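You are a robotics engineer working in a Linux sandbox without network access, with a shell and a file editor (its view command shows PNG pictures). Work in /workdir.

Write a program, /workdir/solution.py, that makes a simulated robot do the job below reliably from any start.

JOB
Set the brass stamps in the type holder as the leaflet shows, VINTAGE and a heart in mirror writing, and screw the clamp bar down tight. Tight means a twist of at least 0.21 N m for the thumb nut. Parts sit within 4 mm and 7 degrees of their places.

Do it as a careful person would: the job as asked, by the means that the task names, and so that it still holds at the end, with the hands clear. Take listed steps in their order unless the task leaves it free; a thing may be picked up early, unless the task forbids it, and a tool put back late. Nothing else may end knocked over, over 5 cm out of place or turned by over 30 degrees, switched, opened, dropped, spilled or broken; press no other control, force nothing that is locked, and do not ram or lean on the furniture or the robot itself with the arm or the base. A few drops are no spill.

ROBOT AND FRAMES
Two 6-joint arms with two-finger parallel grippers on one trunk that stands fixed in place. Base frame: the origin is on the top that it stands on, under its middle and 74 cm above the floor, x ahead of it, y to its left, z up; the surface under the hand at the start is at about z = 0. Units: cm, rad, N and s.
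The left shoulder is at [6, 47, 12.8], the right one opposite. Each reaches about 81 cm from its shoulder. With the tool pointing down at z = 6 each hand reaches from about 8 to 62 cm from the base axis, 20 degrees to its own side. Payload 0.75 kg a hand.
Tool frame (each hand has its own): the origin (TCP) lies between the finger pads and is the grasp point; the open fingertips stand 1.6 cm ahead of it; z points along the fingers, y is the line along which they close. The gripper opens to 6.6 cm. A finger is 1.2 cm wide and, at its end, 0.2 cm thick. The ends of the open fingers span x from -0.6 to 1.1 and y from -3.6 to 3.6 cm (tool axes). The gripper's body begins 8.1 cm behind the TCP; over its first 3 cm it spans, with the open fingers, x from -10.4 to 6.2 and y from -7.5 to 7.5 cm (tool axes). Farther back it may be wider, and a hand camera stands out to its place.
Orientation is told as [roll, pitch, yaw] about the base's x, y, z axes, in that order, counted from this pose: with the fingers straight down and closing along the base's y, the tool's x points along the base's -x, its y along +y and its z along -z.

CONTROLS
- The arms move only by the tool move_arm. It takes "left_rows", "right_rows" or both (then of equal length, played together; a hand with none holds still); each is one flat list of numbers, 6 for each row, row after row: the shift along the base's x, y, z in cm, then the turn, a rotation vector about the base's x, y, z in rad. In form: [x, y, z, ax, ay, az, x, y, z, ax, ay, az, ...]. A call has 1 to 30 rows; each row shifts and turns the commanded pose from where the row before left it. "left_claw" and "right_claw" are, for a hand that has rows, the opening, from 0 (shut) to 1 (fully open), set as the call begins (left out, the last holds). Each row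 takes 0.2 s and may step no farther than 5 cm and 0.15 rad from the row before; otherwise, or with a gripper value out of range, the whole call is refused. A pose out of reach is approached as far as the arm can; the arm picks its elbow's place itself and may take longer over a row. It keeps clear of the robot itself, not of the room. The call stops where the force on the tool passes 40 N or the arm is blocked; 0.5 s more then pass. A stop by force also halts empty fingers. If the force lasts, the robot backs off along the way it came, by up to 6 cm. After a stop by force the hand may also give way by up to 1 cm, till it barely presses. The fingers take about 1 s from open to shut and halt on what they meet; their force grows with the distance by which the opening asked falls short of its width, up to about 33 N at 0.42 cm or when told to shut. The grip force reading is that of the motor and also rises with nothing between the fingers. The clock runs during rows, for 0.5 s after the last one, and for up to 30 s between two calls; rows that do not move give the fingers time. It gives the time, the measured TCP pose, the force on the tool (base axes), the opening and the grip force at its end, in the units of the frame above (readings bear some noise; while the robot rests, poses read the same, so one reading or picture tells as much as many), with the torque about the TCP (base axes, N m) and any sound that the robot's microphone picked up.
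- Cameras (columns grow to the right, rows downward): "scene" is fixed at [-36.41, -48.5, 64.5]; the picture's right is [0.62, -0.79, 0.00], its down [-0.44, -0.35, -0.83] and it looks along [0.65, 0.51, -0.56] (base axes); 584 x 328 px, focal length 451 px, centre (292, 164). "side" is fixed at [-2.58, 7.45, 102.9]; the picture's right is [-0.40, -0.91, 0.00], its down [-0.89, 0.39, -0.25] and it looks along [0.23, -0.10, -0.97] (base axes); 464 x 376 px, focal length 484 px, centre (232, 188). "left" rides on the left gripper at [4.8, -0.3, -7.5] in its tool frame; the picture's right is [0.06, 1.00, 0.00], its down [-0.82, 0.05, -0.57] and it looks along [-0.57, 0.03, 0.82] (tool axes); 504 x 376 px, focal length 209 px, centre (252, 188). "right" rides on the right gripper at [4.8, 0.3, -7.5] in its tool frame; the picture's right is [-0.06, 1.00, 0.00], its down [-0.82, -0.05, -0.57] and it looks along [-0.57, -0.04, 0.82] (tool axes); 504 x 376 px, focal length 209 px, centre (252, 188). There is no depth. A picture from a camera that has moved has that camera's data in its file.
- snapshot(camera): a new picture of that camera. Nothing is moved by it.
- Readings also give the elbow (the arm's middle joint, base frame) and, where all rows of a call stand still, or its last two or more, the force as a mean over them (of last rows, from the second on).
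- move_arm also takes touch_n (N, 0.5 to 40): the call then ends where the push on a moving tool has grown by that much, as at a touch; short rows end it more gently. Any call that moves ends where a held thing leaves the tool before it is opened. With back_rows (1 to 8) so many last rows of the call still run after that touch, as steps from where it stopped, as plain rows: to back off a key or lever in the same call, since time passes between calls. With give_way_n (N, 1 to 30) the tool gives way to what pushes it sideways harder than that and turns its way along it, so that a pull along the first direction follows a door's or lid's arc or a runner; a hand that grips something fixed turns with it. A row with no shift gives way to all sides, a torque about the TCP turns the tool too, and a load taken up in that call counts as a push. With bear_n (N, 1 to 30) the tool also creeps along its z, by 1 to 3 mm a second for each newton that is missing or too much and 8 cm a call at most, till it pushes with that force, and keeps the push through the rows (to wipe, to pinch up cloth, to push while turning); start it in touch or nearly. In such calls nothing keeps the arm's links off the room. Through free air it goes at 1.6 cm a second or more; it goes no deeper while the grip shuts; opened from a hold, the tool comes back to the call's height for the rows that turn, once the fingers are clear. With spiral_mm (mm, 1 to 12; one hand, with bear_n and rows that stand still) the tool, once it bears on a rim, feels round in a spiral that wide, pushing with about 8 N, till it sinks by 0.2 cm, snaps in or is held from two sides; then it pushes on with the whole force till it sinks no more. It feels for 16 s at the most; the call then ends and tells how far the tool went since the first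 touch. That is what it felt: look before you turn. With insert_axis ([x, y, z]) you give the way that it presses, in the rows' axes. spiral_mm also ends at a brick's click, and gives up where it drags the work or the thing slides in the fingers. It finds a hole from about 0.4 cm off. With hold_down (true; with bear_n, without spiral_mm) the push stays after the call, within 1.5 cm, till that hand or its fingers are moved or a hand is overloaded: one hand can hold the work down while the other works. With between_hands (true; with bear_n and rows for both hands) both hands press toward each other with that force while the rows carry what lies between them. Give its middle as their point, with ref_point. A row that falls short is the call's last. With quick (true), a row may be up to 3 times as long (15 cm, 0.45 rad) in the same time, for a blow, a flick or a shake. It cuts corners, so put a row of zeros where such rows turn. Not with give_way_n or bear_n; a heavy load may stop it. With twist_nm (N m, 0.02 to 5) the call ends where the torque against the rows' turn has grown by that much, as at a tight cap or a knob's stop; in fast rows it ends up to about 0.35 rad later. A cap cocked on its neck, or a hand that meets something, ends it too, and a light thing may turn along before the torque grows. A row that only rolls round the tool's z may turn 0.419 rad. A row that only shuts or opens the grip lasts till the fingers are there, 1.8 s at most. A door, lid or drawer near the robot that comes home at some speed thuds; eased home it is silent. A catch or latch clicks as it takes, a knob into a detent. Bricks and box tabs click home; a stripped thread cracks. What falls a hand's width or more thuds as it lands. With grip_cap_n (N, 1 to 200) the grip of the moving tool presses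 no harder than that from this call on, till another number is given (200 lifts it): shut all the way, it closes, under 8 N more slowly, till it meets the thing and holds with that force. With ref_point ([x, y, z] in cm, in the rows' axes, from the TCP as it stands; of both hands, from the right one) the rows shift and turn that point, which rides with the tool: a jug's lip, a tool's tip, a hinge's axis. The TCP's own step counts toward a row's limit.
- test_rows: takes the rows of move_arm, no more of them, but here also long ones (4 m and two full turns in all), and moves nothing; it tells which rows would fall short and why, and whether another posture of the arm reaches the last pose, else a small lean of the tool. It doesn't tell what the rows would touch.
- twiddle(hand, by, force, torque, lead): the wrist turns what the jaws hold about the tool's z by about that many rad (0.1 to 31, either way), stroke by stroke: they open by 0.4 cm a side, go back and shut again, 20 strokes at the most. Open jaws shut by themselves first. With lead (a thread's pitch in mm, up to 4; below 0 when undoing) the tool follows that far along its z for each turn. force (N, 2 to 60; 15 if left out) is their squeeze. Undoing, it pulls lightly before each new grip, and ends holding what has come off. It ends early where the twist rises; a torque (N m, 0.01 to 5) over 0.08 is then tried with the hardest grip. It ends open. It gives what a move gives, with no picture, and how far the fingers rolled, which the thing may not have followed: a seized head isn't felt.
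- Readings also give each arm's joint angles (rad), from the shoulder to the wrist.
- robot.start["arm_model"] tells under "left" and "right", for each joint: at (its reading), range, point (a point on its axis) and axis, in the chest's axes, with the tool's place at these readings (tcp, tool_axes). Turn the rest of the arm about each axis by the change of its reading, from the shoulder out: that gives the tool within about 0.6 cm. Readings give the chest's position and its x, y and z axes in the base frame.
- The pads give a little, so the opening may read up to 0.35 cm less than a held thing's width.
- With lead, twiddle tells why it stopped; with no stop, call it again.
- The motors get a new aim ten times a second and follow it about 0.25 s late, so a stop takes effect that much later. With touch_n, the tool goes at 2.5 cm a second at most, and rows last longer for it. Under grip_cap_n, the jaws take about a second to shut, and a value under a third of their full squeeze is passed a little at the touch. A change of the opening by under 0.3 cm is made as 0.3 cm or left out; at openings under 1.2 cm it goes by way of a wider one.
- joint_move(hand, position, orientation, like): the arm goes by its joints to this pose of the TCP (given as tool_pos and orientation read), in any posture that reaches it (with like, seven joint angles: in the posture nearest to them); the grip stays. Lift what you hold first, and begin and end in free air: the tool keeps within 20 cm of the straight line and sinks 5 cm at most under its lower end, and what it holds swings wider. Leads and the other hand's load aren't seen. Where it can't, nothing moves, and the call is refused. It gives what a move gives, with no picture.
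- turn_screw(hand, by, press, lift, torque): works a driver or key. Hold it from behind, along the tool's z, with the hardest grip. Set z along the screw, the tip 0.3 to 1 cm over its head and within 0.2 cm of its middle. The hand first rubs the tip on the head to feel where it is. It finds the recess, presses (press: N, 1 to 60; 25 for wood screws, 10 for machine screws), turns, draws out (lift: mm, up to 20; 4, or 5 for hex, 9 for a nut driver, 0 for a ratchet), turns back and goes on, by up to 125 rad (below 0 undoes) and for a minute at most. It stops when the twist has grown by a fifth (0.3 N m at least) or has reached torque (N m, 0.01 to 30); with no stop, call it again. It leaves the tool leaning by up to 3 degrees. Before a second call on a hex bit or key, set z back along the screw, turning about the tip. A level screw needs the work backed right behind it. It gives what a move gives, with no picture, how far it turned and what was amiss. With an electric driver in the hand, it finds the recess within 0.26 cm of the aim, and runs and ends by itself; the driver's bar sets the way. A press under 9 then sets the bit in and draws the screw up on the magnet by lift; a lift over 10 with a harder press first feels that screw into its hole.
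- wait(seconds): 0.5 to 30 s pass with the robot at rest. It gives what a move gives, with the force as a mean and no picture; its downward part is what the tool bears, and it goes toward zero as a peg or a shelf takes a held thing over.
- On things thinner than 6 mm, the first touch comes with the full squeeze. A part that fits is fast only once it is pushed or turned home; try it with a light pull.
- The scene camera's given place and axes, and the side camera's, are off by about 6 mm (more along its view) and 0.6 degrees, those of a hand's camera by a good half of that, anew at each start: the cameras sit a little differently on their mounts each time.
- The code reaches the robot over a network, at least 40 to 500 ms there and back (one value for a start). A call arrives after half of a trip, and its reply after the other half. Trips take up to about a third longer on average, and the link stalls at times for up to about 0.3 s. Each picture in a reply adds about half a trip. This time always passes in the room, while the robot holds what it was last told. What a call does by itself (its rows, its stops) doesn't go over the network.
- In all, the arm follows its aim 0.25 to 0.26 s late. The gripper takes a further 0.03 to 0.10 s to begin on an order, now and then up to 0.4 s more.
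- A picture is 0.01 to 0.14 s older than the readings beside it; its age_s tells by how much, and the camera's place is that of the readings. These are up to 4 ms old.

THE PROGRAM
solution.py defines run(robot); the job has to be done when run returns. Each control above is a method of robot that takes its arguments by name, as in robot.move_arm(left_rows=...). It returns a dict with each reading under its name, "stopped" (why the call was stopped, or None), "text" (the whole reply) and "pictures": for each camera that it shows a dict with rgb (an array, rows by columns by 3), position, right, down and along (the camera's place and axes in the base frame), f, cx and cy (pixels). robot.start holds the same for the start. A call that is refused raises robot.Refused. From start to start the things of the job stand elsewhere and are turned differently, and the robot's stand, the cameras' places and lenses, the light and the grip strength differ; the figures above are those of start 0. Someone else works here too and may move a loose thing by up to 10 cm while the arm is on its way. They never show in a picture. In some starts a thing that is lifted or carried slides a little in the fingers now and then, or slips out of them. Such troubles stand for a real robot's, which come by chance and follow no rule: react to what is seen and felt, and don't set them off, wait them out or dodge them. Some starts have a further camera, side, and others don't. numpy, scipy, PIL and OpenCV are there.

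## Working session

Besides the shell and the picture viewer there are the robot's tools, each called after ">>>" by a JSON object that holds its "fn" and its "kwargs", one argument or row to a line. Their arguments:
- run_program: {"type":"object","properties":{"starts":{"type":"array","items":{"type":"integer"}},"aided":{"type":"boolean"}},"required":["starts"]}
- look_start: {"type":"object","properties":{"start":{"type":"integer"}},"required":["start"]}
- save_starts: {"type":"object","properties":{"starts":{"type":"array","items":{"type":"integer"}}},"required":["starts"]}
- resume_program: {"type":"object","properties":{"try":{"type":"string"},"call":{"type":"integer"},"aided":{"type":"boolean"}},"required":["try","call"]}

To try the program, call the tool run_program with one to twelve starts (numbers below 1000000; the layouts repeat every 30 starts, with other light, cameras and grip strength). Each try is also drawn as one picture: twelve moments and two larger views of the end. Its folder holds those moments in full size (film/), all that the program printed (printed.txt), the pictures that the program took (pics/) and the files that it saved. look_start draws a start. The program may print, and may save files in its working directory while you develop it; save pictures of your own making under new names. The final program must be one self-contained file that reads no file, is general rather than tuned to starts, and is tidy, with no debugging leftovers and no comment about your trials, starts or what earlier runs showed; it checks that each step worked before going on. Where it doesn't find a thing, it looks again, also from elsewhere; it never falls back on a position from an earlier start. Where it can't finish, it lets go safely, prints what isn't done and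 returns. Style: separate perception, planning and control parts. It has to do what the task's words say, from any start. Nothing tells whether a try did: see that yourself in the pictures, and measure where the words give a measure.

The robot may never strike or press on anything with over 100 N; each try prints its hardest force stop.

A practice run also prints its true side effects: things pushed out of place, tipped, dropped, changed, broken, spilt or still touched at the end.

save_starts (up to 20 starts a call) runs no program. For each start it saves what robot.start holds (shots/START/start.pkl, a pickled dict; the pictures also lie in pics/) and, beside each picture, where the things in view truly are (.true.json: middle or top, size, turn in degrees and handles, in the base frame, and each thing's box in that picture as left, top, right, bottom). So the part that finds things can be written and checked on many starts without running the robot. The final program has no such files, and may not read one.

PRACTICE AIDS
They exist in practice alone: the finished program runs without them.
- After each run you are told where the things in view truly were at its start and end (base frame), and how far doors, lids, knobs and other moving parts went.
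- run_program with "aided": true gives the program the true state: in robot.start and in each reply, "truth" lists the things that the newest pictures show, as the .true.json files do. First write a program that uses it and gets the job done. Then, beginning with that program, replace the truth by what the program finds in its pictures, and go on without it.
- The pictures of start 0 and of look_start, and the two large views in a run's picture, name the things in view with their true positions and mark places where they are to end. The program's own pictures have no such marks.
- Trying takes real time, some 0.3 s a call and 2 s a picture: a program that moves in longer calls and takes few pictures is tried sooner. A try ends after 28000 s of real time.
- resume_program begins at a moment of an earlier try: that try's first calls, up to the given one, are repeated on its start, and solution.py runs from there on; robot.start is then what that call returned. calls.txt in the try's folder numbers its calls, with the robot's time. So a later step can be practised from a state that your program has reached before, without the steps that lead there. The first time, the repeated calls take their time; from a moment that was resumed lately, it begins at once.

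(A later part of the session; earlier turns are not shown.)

```bash
cd /workdir && cat src/a_base.py src/b_control.py
```

```text
"""Set the line VINTAGE + heart in the type holder and clamp it with the bar and the thumb nut.

Parts of this file: geometry, control (the arms), perception (the hand cameras), planning
(grasps and paths) and the job itself. Lengths are in cm, angles in rad, poses are 4 x 4 matrices.
"""
import collections
import copy
import itertools
import math

import cv2
import numpy as np

# ----------------------------------------------------------------------------------------------
# Geometry
# ----------------------------------------------------------------------------------------------

X, Y, Z = np.eye(3)
SIDE = {'left': 1, 'right': -1}


def rot(vector):
    """Rotation matrix of a rotation vector."""
    return cv2.Rodrigues(np.asarray(vector, float))[0]


def rotvec(matrix):
    """Rotation vector of a rotation matrix."""
    skew = np.array([matrix[2, 1] - matrix[1, 2], matrix[0, 2] - matrix[2, 0], matrix[1, 0] - matrix[0, 1]]) / 2
    if np.trace(matrix) > 2.99:
        return skew
    return cv2.Rodrigues(np.ascontiguousarray(matrix))[0].ravel()


def pose(position=(0, 0, 0), rotation=np.eye(3)):
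    result = np.eye(4)
    result[:3, :3], result[:3, 3] = rotation, position
    return result


def flat_pose(x, y, z, yaw):
    return pose((x, y, z), rot(yaw * Z))


def inverse(frame):
    return pose(-frame[:3, 3] @ frame[:3, :3], frame[:3, :3].T)


def apply(frame, points):
    return np.asarray(points) @ frame[:3, :3].T + frame[:3, 3]


def shifted(frame, shift):
    return pose(frame[:3, 3] + shift, frame[:3, :3])


def twisted(frame, twist, pivot):
    """The frame turned by twist[3:] about the pivot and shifted by twist[:3]."""
    turn = rot(twist[3:])
    return pose(turn @ (frame[:3, 3] - pivot) + pivot + twist[:3], turn @ frame[:3, :3])


def difference(start, end):
    """Shift and rotation vector that take one pose to another."""
    return np.r_[end[:3, 3] - start[:3, 3], rotvec(end[:3, :3] @ start[:3, :3].T)]


def unit(vectors):
    return vectors / (np.linalg.norm(vectors, axis=-1, keepdims=True) + 1e-12)


def yaw_of(frame):
    return math.atan2(frame[1, 0], frame[0, 0])


def tool_pose(position, roll=0.0, pitch=0.0, yaw=0.0):
    """Tool pose in the robot's convention: all angles zero is fingers straight down."""
    return pose(position, rot(yaw * Z) @ rot(pitch * Y) @ rot(roll * X) @ np.diag([-1.0, 1.0, -1.0]))


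UPPER_ARM = np.array([5.95, 0.0, 30.0])
FOREARM, HAND_LENGTH = 30.0, 20.0


def shoulder(hand):
    return np.array([6.0, 47.0 * SIDE[hand], 12.8])


def arm_frames(hand, q):
    """Tool pose, joint axes and joint positions at the joint angles q."""
    axes, frames, turn = [], [], np.eye(3)
    for axis, angle in zip((Z, Y, Y, Z, Y, Z), q):
        axes.append(turn @ axis)
        turn = turn @ rot(axis * angle)
        frames.append(turn)
    elbow = shoulder(hand) + frames[1] @ UPPER_ARM
    wrist = elbow + FOREARM * frames[2][:, 2]
    joints = [shoulder(hand)] * 2 + [elbow] + [wrist] * 3
    return pose(wrist + HAND_LENGTH * turn[:, 2], turn), np.array(axes), np.array(joints)


def forward(hand, q):
    return arm_frames(hand, q)[0]


def joint_angles(hand, tool):
    """Elbow-up joint angles for a tool pose; a pose out of reach gives a straight elbow."""
    x, y, z = tool[:3, 3] - HAND_LENGTH * tool[:3, 2] - shoulder(hand)
    upper, kink = math.hypot(*UPPER_ARM), math.atan2(UPPER_ARM[0], UPPER_ARM[2])
    cosine = (x * x + y * y + z * z - upper ** 2 - FOREARM ** 2) / (2 * upper * FOREARM)
    bend = math.acos(min(1.0, max(-1.0, cosine)))
    waist = math.atan2(y, x)
    lean = math.atan2(math.hypot(x, y), z) - math.atan2(FOREARM * math.sin(bend), upper + FOREARM * math.cos(bend))
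    w = (rot(waist * Z) @ rot((lean + bend) * Y)).T @ tool[:3, :3]
    return np.array([waist, lean - kink, bend + kink, math.atan2(w[1, 2], w[0, 2]),
                     math.acos(min(1.0, max(-1.0, w[2, 2]))), math.atan2(w[2, 1], -w[2, 0])])


def joint_path(hand, start, end, spacing=3.0):
    """Joint angles along a straight line of the TCP, with the wrist roll staying inside its range."""
    first, last = forward(hand, start), forward(hand, end)
    normal = np.cross(first[:3, 2], last[:3, 2])
    swing = unit(normal) * math.atan2(np.linalg.norm(normal), first[:3, 2] @ last[:3, 2])
    shift = last[:3, 3] - first[:3, 3]
    count = math.ceil(max(np.linalg.norm(shift) / spacing, np.abs(end - start).max() / 0.25, 1))
    path = []
    for part in np.arange(1, count) / count:
        q = joint_angles(hand, pose(first[:3, 3] + part * shift, rot(part * swing) @ first[:3, :3]))
        q[5] = start[5] + part * (end[5] - start[5])
        path.append(q)
    return path + [end]


# ----------------------------------------------------------------------------------------------
# Control
# ----------------------------------------------------------------------------------------------

FULL_OPENING = 6.6


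class Trouble(Exception):
    """A step did not work out."""


class Arm:
    """Moves one arm by joint angles.

    A joint rests behind its command by a sag and by a dead band from friction. Both grow with the
    lever of the hand's weight; what is left over is learnt from where the arm comes to rest.
    """
    SAG_PER_CM = np.array([0, 0.55, 0.15, 0.5, 0.2, 0]) / 1000
    BAND = np.array([5.1, 1.0, 7.6, 2.0, 1.8, 6.1]) / 1000
    BAND_PER_CM = np.array([0, 0.24, 0.03, 0.3, 0.2, 0]) / 1000
    LEAST_STEP = np.array([0.7, 0.8, 1.0, 2.0, 1.7, 6.0]) / 1000
    START_SAG = 0.85

    def __init__(self, robot, hand):
        self.robot, self.hand = robot, hand
        self.read(robot.start)
        self.command = tool_pose(forward(hand, self.q)[:3, 3] + self.START_SAG * Z)
        self.side = np.zeros(6)
        self.learnt = np.c_[[0, 0.007, -0.003, 0, -0.003, 0], np.zeros(6)]
        self.doubt = np.diag(np.repeat([0.006, 0.0015, 0.25, 0.002], [6, 6, 3, 3])) ** 2

    def read(self, reply):
        self.q = joint_angles(self.hand, tool_pose(reply[self.hand + '_tool_pos'], *reply[self.hand + '_orientation']))
        self.width = reply[self.hand + '_width']
        self.reply = reply

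    def aim(self, q, side):
        """The command that brings the joints to q from these sides; side 0 leaves a joint at rest."""
        tool, axes, joints = arm_frames(self.hand, q)
        lever = np.cross(axes, tool[:3, 3] - joints)[:, 2]
        band = self.BAND + self.BAND_PER_CM * np.abs(lever) + self.learnt[:, 1]
        return forward(self.hand, q + self.SAG_PER_CM * lever + self.learnt[:, 0] + side * band)

    def lose_command(self):
        """The robot has changed the command by itself: guess it, and let the next free moves correct the guess."""
        self.command = self.aim(self.q, np.zeros(6))
        self.doubt[12:, 12:] += np.diag(np.repeat([0.6, 0.03], 3)) ** 2

    def learn(self, expected, distance):
        """Kalman step for the joints' offsets and bands, and for the command (its place, and its turn in tool axes)."""
        tool, axes, joints = arm_frames(self.hand, self.q)
        jacobian = np.hstack([np.cross(axes, tool[:3, 3] - joints), axes @ tool[:3, :3]]).T
        rows = np.abs(self.side)[:, None] * np.hstack([np.eye(6), np.diag(self.side), -np.linalg.pinv(jacobian)])
        self.doubt += np.diag(np.repeat([0.0008 + 0.003 * distance, 0.0003 + 0.001 * distance, 0], 6)) ** 2
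        spread = rows @ self.doubt @ rows.T + np.eye(6) * 0.003 ** 2
        gain, limit = self.doubt @ rows.T @ np.linalg.inv(spread), 2.5 * np.sqrt(np.diag(spread))
        step = gain @ np.clip(expected - self.q, -limit, limit)
        self.doubt -= gain @ rows @ self.doubt
        self.learnt += step[:12].reshape(2, 6).T
        self.command = pose(self.command[:3, 3] + step[12:15], self.command[:3, :3] @ rot(step[15:]))

    def send(self, rows, opening=None, **options):
        """Play the rows. Returns why they were not played to the end, or None."""
        if opening is not None:
            options[self.hand + '_claw'] = float(np.clip(opening / FULL_OPENING, 0, 1))
        for first in range(0, len(rows), 30):
            options[self.hand + '_rows'] = [float(value) for row in rows[first:first + 30] for value in row]
            self.read(self.robot.move_arm(**options))
            if self.reply['stopped'] or 'out of reach' in self.reply['text']:
                self.lose_command()
                return self.reply['stopped'] or 'out of reach'
        for row in rows:
            self.command = twisted(self.command, row, self.command[:3, 3])
        return None

    def follow(self, path, opening=None, pace=3.0, free=True, **options):
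        """Run through a list of joint angles at pace cm a row. free: the hand will touch nothing."""
        start = at = self.q
        aims = [self.command]
        for q in path:
            moving = np.abs(q - at) > self.LEAST_STEP
            side = np.where(moving, np.sign(q - at), 0 if len(aims) == 1 else self.side)
            if len(aims) == 1:
                aims.append(self.aim(at, side))
            at, self.side = np.where(moving, q, at), side
            aims.append(self.aim(at, side))
        rows = []
        for before, after in zip(aims, aims[1:]):
            step = difference(before, after)
            count = math.ceil(max(np.linalg.norm(step[:3]) / pace, np.linalg.norm(step[3:]) / 0.14, 1))
            rows += [step / count] * count
        rows[-1:] = [rows[-1] * 0.7, rows[-1] * 0.3]
        stopped = self.send(rows, opening, **options)
        if free and not stopped:
            self.learn(at, min(1.0, np.linalg.norm(at - start)))
        return stopped

    def grip(self, opening):
        return self.send([np.zeros(6)] * 2, opening)

    def roll(self, angle):
        """Roll the wrist on from where it was told to be. Returns the upward torque on the tool."""
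        stopped = self.send([np.r_[0, 0, 0, angle * self.command[:3, 2]], np.zeros(6), np.zeros(6)])
        if stopped:
            raise Trouble(f'the {self.hand} wrist was stopped: {stopped}')
        return self.reply[self.hand + '_torque'][2]
```

```bash
cd /workdir && cat src/c_vision.py
```

```text
# ----------------------------------------------------------------------------------------------
# Perception: pictures and edge models
# ----------------------------------------------------------------------------------------------

LIGHT = np.array([1.0, 1.0, 1.0]) / 3
WARM = np.array([1.0, 0.0, -1.0])
FINGERTIP = np.array([0.27, 0.0, 1.5])
# Corners of one finger (x, y outward from its pad, z) in the tool frame.
FINGER_END = np.array([[0.85, 0, 1.6], [-0.3, 0, 1.6], [0.85, 0.25, 1.6], [-0.3, 0.25, 1.6], [1.9, 2.6, -3.5],
                       [-2.6, 0.6, -5.2], [-2.6, 2.6, -5.5]])
FINGER_ROOT = np.array([[1.9, 2.6, -3.5], [2.5, 0.8, -4.3], [2.5, 2.6, -4.3], [2.4, 2.6, -5.4], [-2.6, 0.6, -5.2],
                        [-2.6, 2.6, -5.5], [1.5, 2.6, -7], [-2, 0.7, -7.5], [1.5, 0.7, -7]])


def both_fingers(points, width):
    return [points * [1, sign, 1] + [0, sign * width / 2, 0] for sign in (-1, 1)]


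class View:
    """One picture of a hand camera. `camera` is its pose in the frame in which things are sought."""

    def __init__(self, picture, hand, q, width):
        self.hand, self.q, self.width = hand, q, width
        self.focal = picture['f']
        self.centre = np.array([picture['cx'], picture['cy']]) - 0.5
        self.rgb = cv2.GaussianBlur(picture['rgb'].astype(np.float32), (0, 0), 0.6)
        self.free = np.zeros(self.rgb.shape[:2], np.uint8)
        self.free[2:-2, 2:-2] = 1
        self.camera = self.tool = np.eye(4)

    def blank(self, image, corners, margin):
        """Zero the part of an image that shows the solid with these corners."""
        if np.mean((corners - self.camera[:3, 3]) @ self.camera[:3, 2]) > 1:
            hull = cv2.convexHull(self.project(corners).round().astype(np.int32))
            cv2.fillConvexPoly(image, hull, 0)
            cv2.polylines(image, [hull], True, 0, 2 * margin + 1)

    def mask_fingers(self, mount):
        self.camera = mount
        for corners in both_fingers(FINGER_END, self.width) + both_fingers(FINGER_ROOT, self.width):
            self.blank(self.free, corners, 2)

    def project(self, points):
        local = (points - self.camera[:3, 3]) @ self.camera[:3, :3]
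        return self.focal * local[..., :2] / np.maximum(local[..., 2:], 0.3) + self.centre

    def rays(self, pixels):
        local = (np.asarray(pixels, float) - self.centre) / self.focal
        return np.concatenate([local, np.ones_like(local[..., :1])], -1) @ self.camera[:3, :3].T

    def on_level(self, pixels, z):
        """Where the rays through the pixels reach the height z."""
        rays = self.rays(pixels)
        return self.camera[:3, 3] + rays * (z - self.camera[2, 3]) / np.minimum(rays[..., 2:], -1e-3)

    def at(self, pixels):
        """Colours at a 2-D array of pixels, and which of them show the room rather than the fingers."""
        pixels = pixels.astype(np.float32)
        return (cv2.remap(self.rgb, pixels, None, cv2.INTER_LINEAR, borderMode=cv2.BORDER_REPLICATE),
                cv2.remap(self.free, pixels, None, cv2.INTER_NEAREST) > 0)


def line(start, end, high, channel, spacing, facing=Z, hidden=0 * Z):
    """Samples on an edge; the colour channel is higher on the side that `high` points to.

    The edge shows when the face with the normal `facing` does, and that with the normal `hidden` does not.
    """
    start, end = np.array(start, float), np.array(end, float)
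    count = max(1, round(np.linalg.norm(end - start) / spacing))
    return [np.r_[start + (end - start) * (k + 0.5) / count, unit(end - start), high, channel, facing, hidden]
            for k in range(count)]


class Edges:
    """Sample points on the edges of a thing, in its own frame. Boxes (low, high corner) can hide them."""

    def __init__(self, lines, boxes=()):
        self.points, self.along, self.high, self.channel, self.facing, self.hidden = np.split(np.vstack(lines), 6, axis=1)
        self.boxes = [np.array(box, float) for box in boxes]

    def visible(self, eye):
        rays = eye - self.points + 1e-9
        towards = unit(rays)
        seen = ((towards * self.facing).sum(1) > 0.05) & ((towards * self.hidden).sum(1) <= 0.05)
        for low, high in self.boxes:
            one, other = (low + 0.02 - self.points) / rays, (high - 0.02 - self.points) / rays
            seen &= np.maximum(one, other).min(1) < np.maximum(np.minimum(one, other).max(1), 0)
        return seen


def match_edges(view, edges, frame, radius):
    """Look for each visible edge sample within radius pixels of where the frame puts it.

    Returns the samples' places, how their pixels move across the edge per cm, the offsets found
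    (pixels) and the number of samples that should have been seen.
    """
    eye, axes = view.camera[:3, 3], view.camera[:3, :3]
    points = apply(frame, edges.points)
    pixels = view.project(points)
    keep = edges.visible(apply(inverse(frame), eye)) & view.at(pixels[None])[1][0] & ((points - eye) @ axes[:, 2] > 1)
    if not keep.any():
        return points[keep], points[keep], np.zeros(0), 0
    points, pixels = points[keep], pixels[keep]
    normal = np.cross(points - eye, edges.along[keep] @ frame[:3, :3].T)
    normal *= np.where((normal * (edges.high[keep] @ frame[:3, :3].T)).sum(1) < 0, -1, 1)[:, None]
    normal /= np.linalg.norm(normal @ axes[:, :2], axis=1)[:, None] + 1e-9
    slope = normal * view.focal / ((points - eye) @ axes[:, 2])[:, None]

    step, reach = max(0.5, radius / 12), (1 if radius < 6 else 2)
    count = round(radius / step) + reach + 1
    offsets = np.arange(-count, count + 1) * step
    colours, free = view.at(pixels[:, None] + offsets[:, None] * (normal @ axes[:, :2])[:, None])
    change = colours[:, 2 * reach:] - colours[:, :-2 * reach]
    channel = edges.channel[keep]
    rise = np.where(channel.any(1)[:, None], np.einsum('nkc,nc->nk', change, channel), np.linalg.norm(change, axis=2))
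    offsets = offsets[reach:-reach]
    peak = (rise[:, 1:-1] >= rise[:, :-2]) & (rise[:, 1:-1] >= rise[:, 2:]) & free[:, reach + 1:-reach - 1]
    score = np.where(peak, rise[:, 1:-1], 0) / (1 + (offsets[1:-1] / radius) ** 2)
    best, rows = score.argmax(1) + 1, np.arange(len(points))
    left, top, right = rise[rows, best - 1], rise[rows, best], rise[rows, best + 1]
    offset = offsets[best] + step * 0.5 * (left - right) / np.minimum(left - 2 * top + right, -1e-6)
    found = score.max(1) > 2.5
    return points[found], slope[found], offset[found], len(points)


def twist_rows(points, slope, pivot):
    """How the samples' pixels move when the thing is shifted and turned about the pivot."""
    return np.hstack([slope, np.cross(points - pivot, slope)])


def edge_weights(offset, radius):
    spread = max(radius / 3, 0.7)
    return 1 / (spread ** 2 + offset ** 2)


def finger_edges(width):
    lines = []
    for sign, ends in zip((-1, 1), both_fingers(np.array(
            [[0.828, 0.194, 1.561], [1.583, 1.812, -2.2], [-0.192, 0.015, 1.331], [-2.215, 0.575, -4.141],
             [0.622, -0.002, 1.516], [-0.081, -0.009, 1.497]]), width)):
        lines += [line(ends[0], ends[1], X, LIGHT, 0.3, -Z), line(ends[2], ends[3], -sign * Y, LIGHT, 0.3, -Z),
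                  line(ends[4], ends[5], -sign * Y, LIGHT, 0.25, -Z)]
    return Edges(lines)


def find_mount(hand, views):
    """Pose of a hand's camera in the tool frame, from pictures of its fingers at several openings."""
    tilt, roll = math.radians(35), rot(-0.0596 * SIDE[hand] * Z)
    axes = np.array([Y, [-math.cos(tilt), 0, -math.sin(tilt)], [-math.sin(tilt), 0, math.cos(tilt)]]).T
    built = pose(roll @ [4.8, 0, -7.5], roll @ axes)
    prior, twist = np.diag(1 / np.array([0.28, 0.28, 0.4, 0.005, 0.005, 0.005]) ** 2), np.zeros(6)
    models = [finger_edges(view.width) for view in views]
    for radius in (30, 30, 30, 20, 20, 20, 10, 10, 5, 5, 3, 3, 2, 2):
        matrix, vector = prior.copy(), -prior @ twist
        for view, edges in zip(views, models):
            view.camera = twisted(built, twist, built[:3, 3])
            points, slope, offset, _ = match_edges(view, edges, np.eye(4), radius)
            rows = -twist_rows(points, slope, view.camera[:3, 3])
            weighted = rows.T * edge_weights(offset, radius)
            matrix, vector = matrix + weighted @ rows, vector + weighted @ offset
        twist = twist + np.linalg.solve(matrix, vector)
    return twisted(built, twist, built[:3, 3])


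# ----------------------------------------------------------------------------------------------
# Perception: board, holder and the arms' true poses
# ----------------------------------------------------------------------------------------------

# The board's frame lies on the mat, x along its length. The holder's frame lies on the mat under
# its middle, x toward the stop and y toward the top of the letters.
MAT_LEVEL = 1.12
BOARD_HALF, MAT_HALF = np.array([31.0, 14.0]), np.array([30.4, 13.4])
PLATE_ENDS, PLATE_HALF, PLATE_FOOT, PLATE_TOP = (-7.97, 16.39), 3.185, 0.1, 1.35
RAIL_START, RAIL_INNER, RAIL_OUTER, RAIL_TOP, STOP_FACE = -1.66, 1.28, 2.0, 2.3, 15.01
HOLDER_BOXES = [((PLATE_ENDS[0], -PLATE_HALF, 0), (PLATE_ENDS[1], PLATE_HALF, PLATE_TOP)),
                ((RAIL_START, RAIL_INNER, 0), (PLATE_ENDS[1], RAIL_OUTER, RAIL_TOP)),
                ((RAIL_START, -RAIL_OUTER, 0), (PLATE_ENDS[1], -RAIL_INNER, RAIL_TOP)),
                ((STOP_FACE, -RAIL_OUTER, 0), (PLATE_ENDS[1], RAIL_OUTER, RAIL_TOP)),
                ((-16.4, -1.1, 0.2), (PLATE_ENDS[0], 1.1, 2.4))]


def mat_edges(channel):
    a, b = MAT_HALF
    return Edges([line((-a, s * b, 0), (a, s * b, 0), s * Y, channel, 1.0) for s in (-1, 1)]
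                 + [line((s * a, -b, 0), (s * a, b, 0), s * X, channel, 1.0) for s in (-1, 1)])


def holder_edges(with_rails):
    (rear, front), lines = PLATE_ENDS, []
    for s in (-1, 1):
        for start, end, outward, spacing in (((rear, s * PLATE_HALF), (front, s * PLATE_HALF), s * Y, 0.6),
                                             ((rear, s * PLATE_HALF), (rear, s * 0.8), -X, 0.4),
                                             ((front, s * PLATE_HALF), (front, s * RAIL_OUTER), X, 0.4)):
            lines += [((*start, PLATE_TOP), (*end, PLATE_TOP), -outward, LIGHT, spacing, Z, outward),
                      ((*start, PLATE_FOOT), (*end, PLATE_FOOT), -outward, LIGHT, spacing, outward)]
        lines += [((front, 0, RAIL_TOP), (front, s * RAIL_OUTER, RAIL_TOP), -X, LIGHT, 0.5, Z, X)]
        if with_rails:
            lines += [((RAIL_START, s * RAIL_INNER, RAIL_TOP), (STOP_FACE, s * RAIL_INNER, RAIL_TOP), s * Y, LIGHT, 0.7),
                      ((RAIL_START, s * RAIL_OUTER, RAIL_TOP), (front, s * RAIL_OUTER, RAIL_TOP), -s * Y, LIGHT, 0.7),
                      ((RAIL_START, s * RAIL_INNER, RAIL_TOP), (RAIL_START, s * RAIL_OUTER, RAIL_TOP), X, LIGHT, 0.3),
                      ((STOP_FACE, 0, RAIL_TOP), (STOP_FACE, s * RAIL_INNER, RAIL_TOP), X, LIGHT, 0.4)]
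    return Edges([line(*entry) for entry in lines], HOLDER_BOXES)


COARSE_EDGES = {'board': mat_edges(LIGHT), 'holder': holder_edges(False)}
FINE_EDGES = {'board': mat_edges(WARM), 'holder': holder_edges(True)}


def grid_of(xs, ys, level):
    xs, ys = np.meshgrid(xs, ys, indexing='ij')
    return np.dstack([xs, ys, np.full_like(xs, level)])


def blend(views, places, falloff=4):
    """What the pictures show at a 2-D array of places, the nearer pictures counting more; nan where unseen."""
    total, weight = 0, 0
    for view in views:
        colours, free = view.at(view.project(places))
        share = (free / np.linalg.norm(places - view.camera[:3, 3], axis=2) ** falloff)[..., None]
        total, weight = total + colours * share, weight + share
    with np.errstate(invalid='ignore'):
        return total / weight


def top_view(views, level):
    """The pictures blended into one map of the table. Returns the cells' places and their colours."""
    places = grid_of(np.arange(4, 58, 0.5), np.arange(-52, 52, 0.5), level)
    return places, blend(views, places)


def best_placement(places, features, regions, yaws):
    """Slide and turn a pattern over feature maps. regions(x, y) gives (higher, lower) areas for each map."""
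    cell = places[1, 0, 0] - places[0, 0, 0]
    xs, ys = np.meshgrid(*[np.arange(-34, 34.01, cell)] * 2, indexing='ij')
    maps = [np.nan_to_num(feature - np.nanmedian(feature)).astype(np.float32) for feature in features]
    results = []
    for yaw in yaws:
        areas = regions(xs * math.cos(yaw) + ys * math.sin(yaw), ys * math.cos(yaw) - xs * math.sin(yaw))
        score = sum(cv2.filter2D(feature, -1, higher / higher.sum() - lower / lower.sum(), borderType=cv2.BORDER_CONSTANT)
                    for feature, (higher, lower) in zip(maps, areas))
        results.append((score.max(), *places[np.unravel_index(score.argmax(), score.shape)][:2], yaw))
    return np.array(max(results)[1:])


def find_board(places, colours):
    """The mat is a dark rectangle in a light frame, lying across the front of the robot."""
    def regions(x, y):
        outside = np.maximum(np.abs(x) - MAT_HALF[0], np.abs(y) - MAT_HALF[1])
        return [((outside > 0) & (outside < 2), (outside < 0) & (outside > -4))]
    light = colours @ LIGHT
    light = np.clip(light / np.nanmedian(light), 0.55, 1.0)
    return best_placement(places, [light], regions, np.radians(np.arange(-120, -59, 2)))


def find_holder(places, colours):
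    """The holder is a light plate on the mat with a red handle at one end."""
    def regions(x, y):
        plate = np.maximum(np.abs(x - np.mean(PLATE_ENDS)) - np.ptp(PLATE_ENDS) / 2, np.abs(y) - PLATE_HALF)
        handle = np.maximum(np.abs(x + 13.3) - 3.1, np.abs(y) - 1.0)
        return [(plate < 0, (plate > 0) & (plate < 1.5)), (handle < 0, (handle > 0.5) & (handle < 2))]
    logs = np.log(colours + 10)
    return best_placement(places, [logs[..., 2], logs[..., 0] - logs[..., 1]], regions, np.radians(np.arange(0, 360, 3)))


class Registration:
    """Joint estimate of the board, the holder and what each arm's readings miss.

    For an arm the unknowns are six joint offsets and a turn of its camera about the fingertips;
    for the board and the holder x, y and yaw. Each picture also gets a small pose error of its own.
    """
    SLOTS = {'left': slice(0, 9), 'right': slice(9, 18), 'board': slice(18, 21), 'holder': slice(21, 24)}
    ARM_SPREAD = [0.03, 0.02, 0.02, 0.06, 0.05, 0.06, 0.008, 0.008, 0.008]
    PICTURE_SPREAD = np.array([0.06, 0.06, 0.06, 0.003, 0.003, 0.003])

    def __init__(self):
        self.mounts = {}
        self.x = np.zeros(24)
        information = np.diag(np.array(self.ARM_SPREAD * 2 + [3, 3, 0.1] * 2) ** -2.0)
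        for hand, side in SIDE.items():
            # The readings are off by degrees in direction, but only by millimetres in place.
            tool, axes, joints = arm_frames(hand, joint_angles(hand, tool_pose((30, 15 * side, 10))))
            rows = np.zeros((3, 24))
            rows[:, self.SLOTS[hand]][:, :6] = np.cross(axes, tool[:3, 3] - joints).T
            information += rows.T @ rows / 0.5 ** 2
        self.covariance = np.linalg.inv(information)

    def offsets(self, hand):
        return self.x[self.SLOTS[hand]][:6]

    def frame(self, name):
        x, y, yaw = self.x[self.SLOTS[name]]
        return flat_pose(x, y, MAT_LEVEL, yaw)

    def restart(self, name, values):
        """Begin anew with the board or the holder from a rough x, y and yaw."""
        slot = self.SLOTS[name]
        self.x[slot] = values
        self.covariance[slot, slot] += np.diag([3, 3, 0.1]) ** 2

    def loosen(self, hand, spread):
        """Allow for the arm's errors having changed a little, and the holder having shifted by about this much."""
        self.covariance[self.SLOTS[hand], self.SLOTS[hand]] += np.eye(9) * 0.0004 ** 2
        self.covariance[self.SLOTS['holder'], self.SLOTS['holder']] += np.diag([spread, spread, spread / 12]) ** 2

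    def place(self, view, error=np.zeros(6)):
        """Set the poses of the view's tool and camera. Returns how the camera moves with the arm's unknowns."""
        values = self.x[self.SLOTS[view.hand]]
        tool, axes, joints = arm_frames(view.hand, view.q + values[:6])
        pivot = apply(tool, FINGERTIP)
        view.tool = twisted(tool, error, pivot)
        view.camera = view.tool @ twisted(self.mounts[view.hand], np.r_[0, 0, 0, values[6:]], FINGERTIP)
        return np.block([[np.cross(axes, pivot - joints).T, np.zeros((3, 3))], [axes.T, tool[:3, :3]]])

    def equations(self, view, error, radius):
        """Normal equations of one picture in the 24 unknowns and its own error."""
        by_arm = self.place(view, error)
        matrix = np.diag(np.r_[np.zeros(24), self.PICTURE_SPREAD ** -2.0])
        vector = np.r_[np.zeros(24), -error / self.PICTURE_SPREAD ** 2]
        view.support = {}
        for name, edges in (FINE_EDGES if radius < 5 else COARSE_EDGES).items():
            frame = self.frame(name)
            points, slope, offset, expected = match_edges(view, edges, frame, radius)
            view.support[name] = (int(np.sum(np.abs(offset) < 1)), expected)
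            rows = np.zeros((len(offset), 30))
            rows[:, 24:] = -twist_rows(points, slope, apply(view.tool, FINGERTIP))
            rows[:, self.SLOTS[view.hand]] = rows[:, 24:] @ by_arm
            rows[:, self.SLOTS[name]] = twist_rows(points, slope, frame[:3, 3])[:, [0, 1, 5]]
            weighted = rows.T * edge_weights(offset, radius) / 3
            matrix, vector = matrix + weighted @ rows, vector + weighted @ offset
        return matrix, vector

    def absorb(self, views, radii):
        """Refine the estimate with new pictures, searching for edges within each radius in turn."""
        start, prior = self.x.copy(), np.linalg.inv(self.covariance)
        errors = [np.zeros(6) for _ in views]
        for radius in radii:
            total, pull, own = prior.copy(), prior @ (start - self.x), []
            for view, error in zip(views, errors):
                matrix, vector = self.equations(view, error, radius)
                own.append(np.linalg.solve(matrix[24:, 24:], np.c_[matrix[24:, :24], vector[24:]]))
                total += matrix[:24, :24] - matrix[:24, 24:] @ own[-1][:, :24]
                pull += vector[:24] - matrix[:24, 24:] @ own[-1][:, 24]
            step = np.linalg.solve(total, pull)
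            self.x += step
            errors = [error + terms[:, 24] - terms[:, :24] @ step for error, terms in zip(errors, own)]
        self.covariance = np.linalg.inv(total)
        for view, error in zip(views, errors):
            self.place(view, error)
            view.error = error


def support_of(name, views):
    """The share of the board's or the holder's edges that were found in registered pictures."""
    found, expected = np.sum([view.support[name] for view in views], axis=0)
    return found / max(expected, 1)
```

```bash
cd /workdir && sed -n 1,260p src/d_parts.py
```

```text
# ----------------------------------------------------------------------------------------------
# Perception: the loose parts
# ----------------------------------------------------------------------------------------------

# A part's frame lies in its middle. A stamp's letter faces +z, its top toward +y; the bar's nose is at +x.
STAMP_WIDTHS = {'V': 2.0, 'I': 1.2, 'N': 1.8, 'T': 1.7, 'A': 2.2, 'G': 2.3, 'E': 1.6, 'heart': 2.5, 'L': 1.4, 'H': 2.6}
HALF = {name: np.array([width / 2, 1.1, 1.15]) for name, width in STAMP_WIDTHS.items()}
HALF.update(bar=np.array([3.55, 1.1, 0.5]), nut=np.array([1.5, 1.5, 0.6]))
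LETTER_LEVEL, RELIEF, BAR_HOLE = 1.05, 0.2, -1.5
BRASS, BLUE, PALE = np.array([[0.25, 0, -0.475], [-0.325, 0, 0.25], [0, 1, -0.7]])
GLYPH_CELL, LETTER_CELL = 0.02, 0.08
# Half the width of each mirrored letter, and the middle lines of its strokes.
STROKES = {
    'V': (0.88, [[(-0.8, 1), (0, -0.68), (0.8, 1)]]),
    'I': (0.51, [[(-1, 0.68), (1, 0.68)], [(-1, -0.68), (1, -0.68)], [(0, -1), (0, 1)]]),
    'N': (0.84, [[(-0.67, 1), (-0.67, -1)], [(0.67, 1), (0.67, -1)], [(-0.75, -0.75), (0.75, 0.75)]]),
    'T': (0.76, [[(-1, 0.68), (1, 0.68)], [(0, -1), (0, 0.68)]]),
    'A': (1.0, [[(-0.88, -1), (0, 0.68), (0.88, -1)], [(-0.5, -0.31), (0.5, -0.31)]]),
    'G': (1.07, [[(0.91 * math.cos(t), 0.68 * math.sin(t)) for t in np.linspace(2.35, -3.04, 24)],
                 [(-1, -0.07), (-0.12, -0.07)]]),
    'E': (0.69, [[(-1, 0.68), (1, 0.68)], [(-1, -0.68), (1, -0.68)], [(0.53, -1), (0.53, 1)], [(-0.4, 0), (0.5, 0)]]),
    'L': (0.62, [[(-1, -0.68), (1, -0.68)], [(0.45, -1), (0.45, 1)]]),
    'H': (1.25, [[(-1.08, 1), (-1.08, -1)], [(1.08, 1), (1.08, -1)], [(-1, 0), (1, 0)]])}


def centred_steps(half, cell):
    return np.arange(-round(half / cell), round(half / cell) + 1) * cell


def draw_glyph(name):
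    """The raised shape on a stamp's face as an image, indexed by x and y."""
    places = grid_of(centred_steps(1.6, GLYPH_CELL), centred_steps(1.6, GLYPH_CELL), 0.0)
    image = np.zeros(places.shape[:2], np.uint8)

    def pixels(points):
        return ((np.array(points)[:, ::-1] + 1.6) / GLYPH_CELL).round().astype(np.int32)

    if name == 'heart':
        t = np.linspace(0, 2 * math.pi, 80)
        heights = 0.15 + 0.78 * np.cos(t) - 0.3 * np.cos(2 * t) - 0.12 * np.cos(3 * t) - 0.06 * np.cos(4 * t)
        return cv2.fillPoly(image, [pixels(np.c_[0.97 * np.sin(t) ** 3, heights])], 1)
    half_width, strokes = STROKES[name]
    cv2.polylines(image, [pixels(stroke) for stroke in strokes], False, 1, 15)
    return image * (np.abs(places[..., :2]) < (half_width, 0.84)).all(2)


def glyph_lines(glyph, sharp):
    """The outline of a raised shape: half way up its wall, or only the sharp upper rim where the wall is hidden."""
    lines = []
    for contour in cv2.findContours(glyph, cv2.RETR_LIST, cv2.CHAIN_APPROX_NONE)[0]:
        corners = cv2.approxPolyDP(contour, 1.2, True)[:, 0, ::-1] * GLYPH_CELL - 1.6
        corners = np.c_[corners, np.full(len(corners), LETTER_LEVEL + sharp * RELIEF / 2)]
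        for start, end in zip(corners, np.roll(corners, 1, axis=0)):
            if np.linalg.norm(end - start) > 0.12:
                inward = unit(np.cross(end - start, Z))
                lines.append(line(start, end, inward, PALE, 0.15, Z, sharp * (-inward - 0.1 * Z)))
    return lines


def prism_lines(corners, low, high, channel):
    """The outline of a prism over corners that run anticlockwise."""
    corners, lines = np.c_[corners, np.zeros(len(corners))], []
    for before, start, end in zip(np.roll(corners, 1, axis=0), corners, np.roll(corners, -1, axis=0)):
        side, last = unit(np.cross(end - start, Z)), unit(np.cross(start - before, Z))
        for one, other, faces in ((start + low * Z, start + high * Z, (side, last)),
                                  (start + low * Z, end + low * Z, (side, -Z)), (start + high * Z, end + high * Z, (side, Z))):
            lines += [line(one, other, -sum(faces), channel, 0.25, *order) for order in (faces, faces[::-1])]
    return lines


def ring(radius, count=24):
    angles = np.arange(count) * 2 * math.pi / count
    return radius * np.c_[np.cos(angles), np.sin(angles)]


def hole_lines(centre, radius, channel):
    rim = np.c_[ring(radius, 16), np.zeros(16)]
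    return [line(centre + start, centre + end, start + end, channel, 1) for start, end in zip(rim, np.roll(rim, 1, axis=0))]


def rectangle(half):
    return half[:2] * np.array([(1, 1), (-1, 1), (-1, -1), (1, -1)])


def letter_template(name):
    """Places on a stamp's face, and how much of the raised shape a camera sees at each."""
    places = grid_of(*[centred_steps(half - 0.02, LETTER_CELL) for half in HALF[name][:2]], LETTER_LEVEL)
    index = ((places[..., :2] + 1.6) / GLYPH_CELL).round().astype(int)
    return places, cv2.GaussianBlur(draw_glyph(name).astype(np.float32), (0, 0), 4)[index[..., 0], index[..., 1]]


TEMPLATES = {name: letter_template(name) for name in STAMP_WIDTHS}
LETTER_EDGES, LETTER_RIMS = ({name: Edges(glyph_lines(draw_glyph(name), sharp)) for name in STAMP_WIDTHS}
                             for sharp in (False, True))
OUTLINES = {name: Edges(prism_lines(rectangle(HALF[name]), -1.12, 1.15 - RELIEF, BRASS)) for name in STAMP_WIDTHS}
OUTLINES['bar'] = Edges(prism_lines(rectangle(HALF['bar']), -0.5, 0.5, BLUE) + hole_lines(np.array([BAR_HOLE, 0, 0.5]), 0.47, BLUE))
OUTLINES['nut'] = Edges(prism_lines(ring(1.5), -0.6, 0.6, BRASS) + hole_lines(0.6 * Z, 0.43, LIGHT))


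def views_of(views, point, most=6):
    """The nearest pictures that show the point."""
    showing = [view for view in views if (point - view.camera[:3, 3]) @ view.camera[:3, 2] > 3
               and view.at(view.project(point + [[[0.6, 0, 0], [-0.6, 0, 0], [0, 0.6, 0], [0, -0.6, 0]]]))[1].sum() >= 3]
    return sorted(showing, key=lambda view: np.linalg.norm(point - view.camera[:3, 3]))[:most]


def fit_edges(edges, start, views, reaches, spread):
    """Move a thing from the pose `start` until its edges lie on those in the pictures.

    Edges are sought within each of the reaches (cm) in turn; spread tells how far each coordinate of the
    pose may be off. Returns the pose and the share of its edges that the pictures bear out.
    """
    prior, twist, frame = np.diag(np.asarray(spread, float) ** -2), np.zeros(6), start
    for reach in reaches:
        matrix, vector, close, expected = prior.copy(), -prior @ twist, 0.0, 0
        for view in views:
            radius = max(2.0, reach * view.focal / np.linalg.norm(frame[:3, 3] - view.camera[:3, 3]))
            points, slope, offset, count = match_edges(view, edges, frame, radius)
            rows = twist_rows(points, slope, frame[:3, 3])
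            weighted = rows.T * edge_weights(offset, radius)
            matrix, vector = matrix + weighted @ rows, vector + weighted @ offset
            close, expected = close + np.exp(-offset ** 2 / 2).sum(), expected + count
        twist = twist + np.linalg.solve(matrix, vector)
        frame = twisted(start, twist, start[:3, 3])
    return frame, close / max(expected, 12)


def letter_match(name, frame, view):
    """Correlation of a picture with the letter of a stamp in about this pose, and the share of the letter in sight."""
    frame = fit_edges(LETTER_EDGES[name], frame, [view], (0.2, 0.1, 0.1), (0.1, 0.1, 0.1, 0.001, 0.001, 0.02))[0]
    places, template = TEMPLATES[name]
    colours, free = view.at(view.project(apply(frame, places)))
    return (np.corrcoef(colours[free] @ PALE, template[free])[0, 1], free.mean()) if free.mean() > 0.5 else (0.0, 0.001)


ON_FLAT = (1.0, 1.0, 0.01, 0.001, 0.001, 0.3)
ANY_POSE = (1.0, 1.0, 0.6, 0.3, 0.3, 0.3)


def fit_letter(name, start, views, spread=ON_FLAT):
    """Refine a stamp's pose by its letter. Also returns how well the nearest pictures match that letter."""
    frame = fit_edges(LETTER_EDGES[name], start, views, (0.3, 0.3, 0.2, 0.1, 0.1), spread)[0]
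    matches = np.array([(*letter_match(name, frame, view), np.linalg.norm(view.camera[:3, 3] - frame[:3, 3])) for view in views[:4]])
    return frame, np.average(matches[:, 0], weights=(matches[:, 1] / matches[:, 2]) ** 6) if views else 0.0


def spot_letters(views, centre, radius, level):
    """The best place of each letter among stamps that stand on the level: a list of (score, name, pose)."""
    steps = centred_steps(radius, LETTER_CELL)
    light = blend(views, grid_of(centre[0] + steps, centre[1] + steps, level + 1.15 + LETTER_LEVEL)) @ PALE
    light = np.nan_to_num(light, nan=20).astype(np.float32)
    middle, best = (len(steps) - 1) / 2, {name: (-1.0, name, None) for name in STAMP_WIDTHS}
    for degrees in range(0, 360, 10):
        turned = cv2.warpAffine(light, cv2.getRotationMatrix2D((middle, middle), -degrees, 1), light.shape,
                                borderMode=cv2.BORDER_REFLECT)
        for name, (_, template) in TEMPLATES.items():
            scores = cv2.matchTemplate(turned, template, cv2.TM_CCOEFF_NORMED)
            if scores.max() > best[name][0]:
                cell = np.unravel_index(scores.argmax(), scores.shape) + (np.array(template.shape) - 1) / 2
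                frame = flat_pose(*centre[:2], level + 1.15, math.radians(degrees))
                best[name] = (scores.max(), name, frame @ pose((*(cell - middle) * LETTER_CELL, 0)))
    return list(best.values())


def tilt_of(frame):
    return math.acos(min(1.0, max(-1.0, frame[2, 2])))


def height_of(name, frame):
    """Height of a part's middle above its lowest point."""
    up = np.abs(frame[2, :3])
    return 1.5 * math.hypot(*up[:2]) + 0.6 * up[2] if name == 'nut' else up @ HALF[name]


def righting(direction):
    """The least turn, as a rotation vector, that makes a direction point up."""
    normal = np.cross(direction, Z)
    return unit(normal) * math.atan2(np.linalg.norm(normal), direction[2])


def upper_axis(frame):
    """That one of a frame's six axis directions which points up the most, in the frame itself."""
    index = np.abs(frame[2, :3]).argmax()
    return np.eye(3)[index] * np.sign(frame[2, index])


def touching(name, frame, level):
    """The pose raised or lowered until the part's lowest point is on a level."""
    return shifted(frame, (level + height_of(name, frame) - frame[2, 3]) * Z)


def resting(name, frame, level):
    """The pose laid flat on a level."""
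    return touching(name, pose(frame[:3, 3], rot(righting(frame[:3, :3] @ upper_axis(frame))) @ frame[:3, :3]), level)


def fit_outline(name, starts, views, levels):
    """The best fit of a part's outline from several rough poses, laid flat on a level unless it clearly leans."""
    edges, loose = OUTLINES[name], ON_FLAT if name in STAMP_WIDTHS else ANY_POSE
    rough = sorted((fit_edges(edges, start, views[:4], (0.8, 0.8, 0.5, 0.3, 0.2, 0.1), loose) for start in starts),
                   key=lambda fit: -fit[1])
    free = max((fit_edges(edges, frame, views, (0.4, 0.3, 0.2, 0.1, 0.1), ANY_POSE) for frame, _ in rough[:3]),
               key=lambda fit: fit[1])
    flat = max((fit_edges(edges, resting(name, frame, level), views, (0.3, 0.2, 0.1, 0.1), ON_FLAT)
                for level in levels for frame in (rough[0][0], free[0])), key=lambda fit: fit[1])
    return free if free[1] > flat[1] + 0.08 else flat


def corners_of(name, margin=0.0):
    return np.array(list(itertools.product((1, -1), repeat=3))) * (HALF[name] + margin)


def tinted(view, parts):
    """A copy of the view that tells how much each pixel has the colour of brass and of the bar, but for known parts."""
    view, blueness = copy.copy(view), (view.rgb[..., 2] + 4) / (view.rgb[..., 0] + 4)
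    view.rgb = np.clip(np.dstack([(0.8 - blueness) / 0.15, (blueness - 1.2) / 0.2]), 0, 1)
    for name, frame in parts.items():
        view.blank(view.rgb, apply(frame, corners_of(name, 0.1)), 1)
    return view


BOX_TURNS = [turn for axes in itertools.permutations(np.eye(3)) for signs in itertools.product((1, -1), repeat=3)
             for turn in [np.array(axes) * signs] if np.linalg.det(turn) > 0]


def turn_to_letter(name, box, views):
    """Of the poses that fill the same box, that whose face shows the letter, or else one whose face is unseen."""
    body, middle = HALF[name] - RELIEF / 2 * Z, pose(-RELIEF / 2 * Z)

    def evidence(frame):
        facing = [view for view in views if unit(view.camera[:3, 3] - apply(frame, Z)) @ frame[:3, 2] > 0.35]
        if not facing:
            return 0.6 if frame[2, 2] < -0.7 else 0.7
        match = fit_letter(name, frame, facing, (0.1, 0.1, 0.1, 0.03, 0.03, 0.03))[1]
        return match if match > 0.8 else match / 2

    frames = [box @ middle @ pose(rotation=turn) @ inverse(middle) for turn in BOX_TURNS
              if np.abs(np.abs(turn) @ body - body).max() < 0.13]
    return max(((frame, evidence(frame)) for frame in frames), key=lambda entry: entry[1])


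def turn_to_hole(frame, views):
    """The bar's pose with the upper face on top and the hole at the end where the pictures show it."""
    def hole_contrast(candidate):
        face = np.sign(candidate[:3, 2] @ (views[0].camera[:3, 3] - candidate[:3, 3])) * 0.5 * Z
        inner, outer = (blend(views, apply(candidate, np.c_[ring(radius), np.zeros(24)] + face + BAR_HOLE * X)[None])[0]
                        for radius in (0.25, 0.8))
        return np.nan_to_num(np.abs(inner - outer)).sum()

    if frame[2, 2] < 0:
        frame = frame @ pose(rotation=rot(math.pi * X))
    return max(frame, frame @ pose(rotation=rot(math.pi * Z)), key=hole_contrast)


def is_upright(frame):
    return tilt_of(frame) < 0.9


# The leaflet's frame lies in the middle of its foot, z up along the sheet and x into it.
LEAFLET_HALF_WIDTH, LEAFLET_HEIGHT, LEAFLET_LEAN = 21.0, 29.5, 0.45
```

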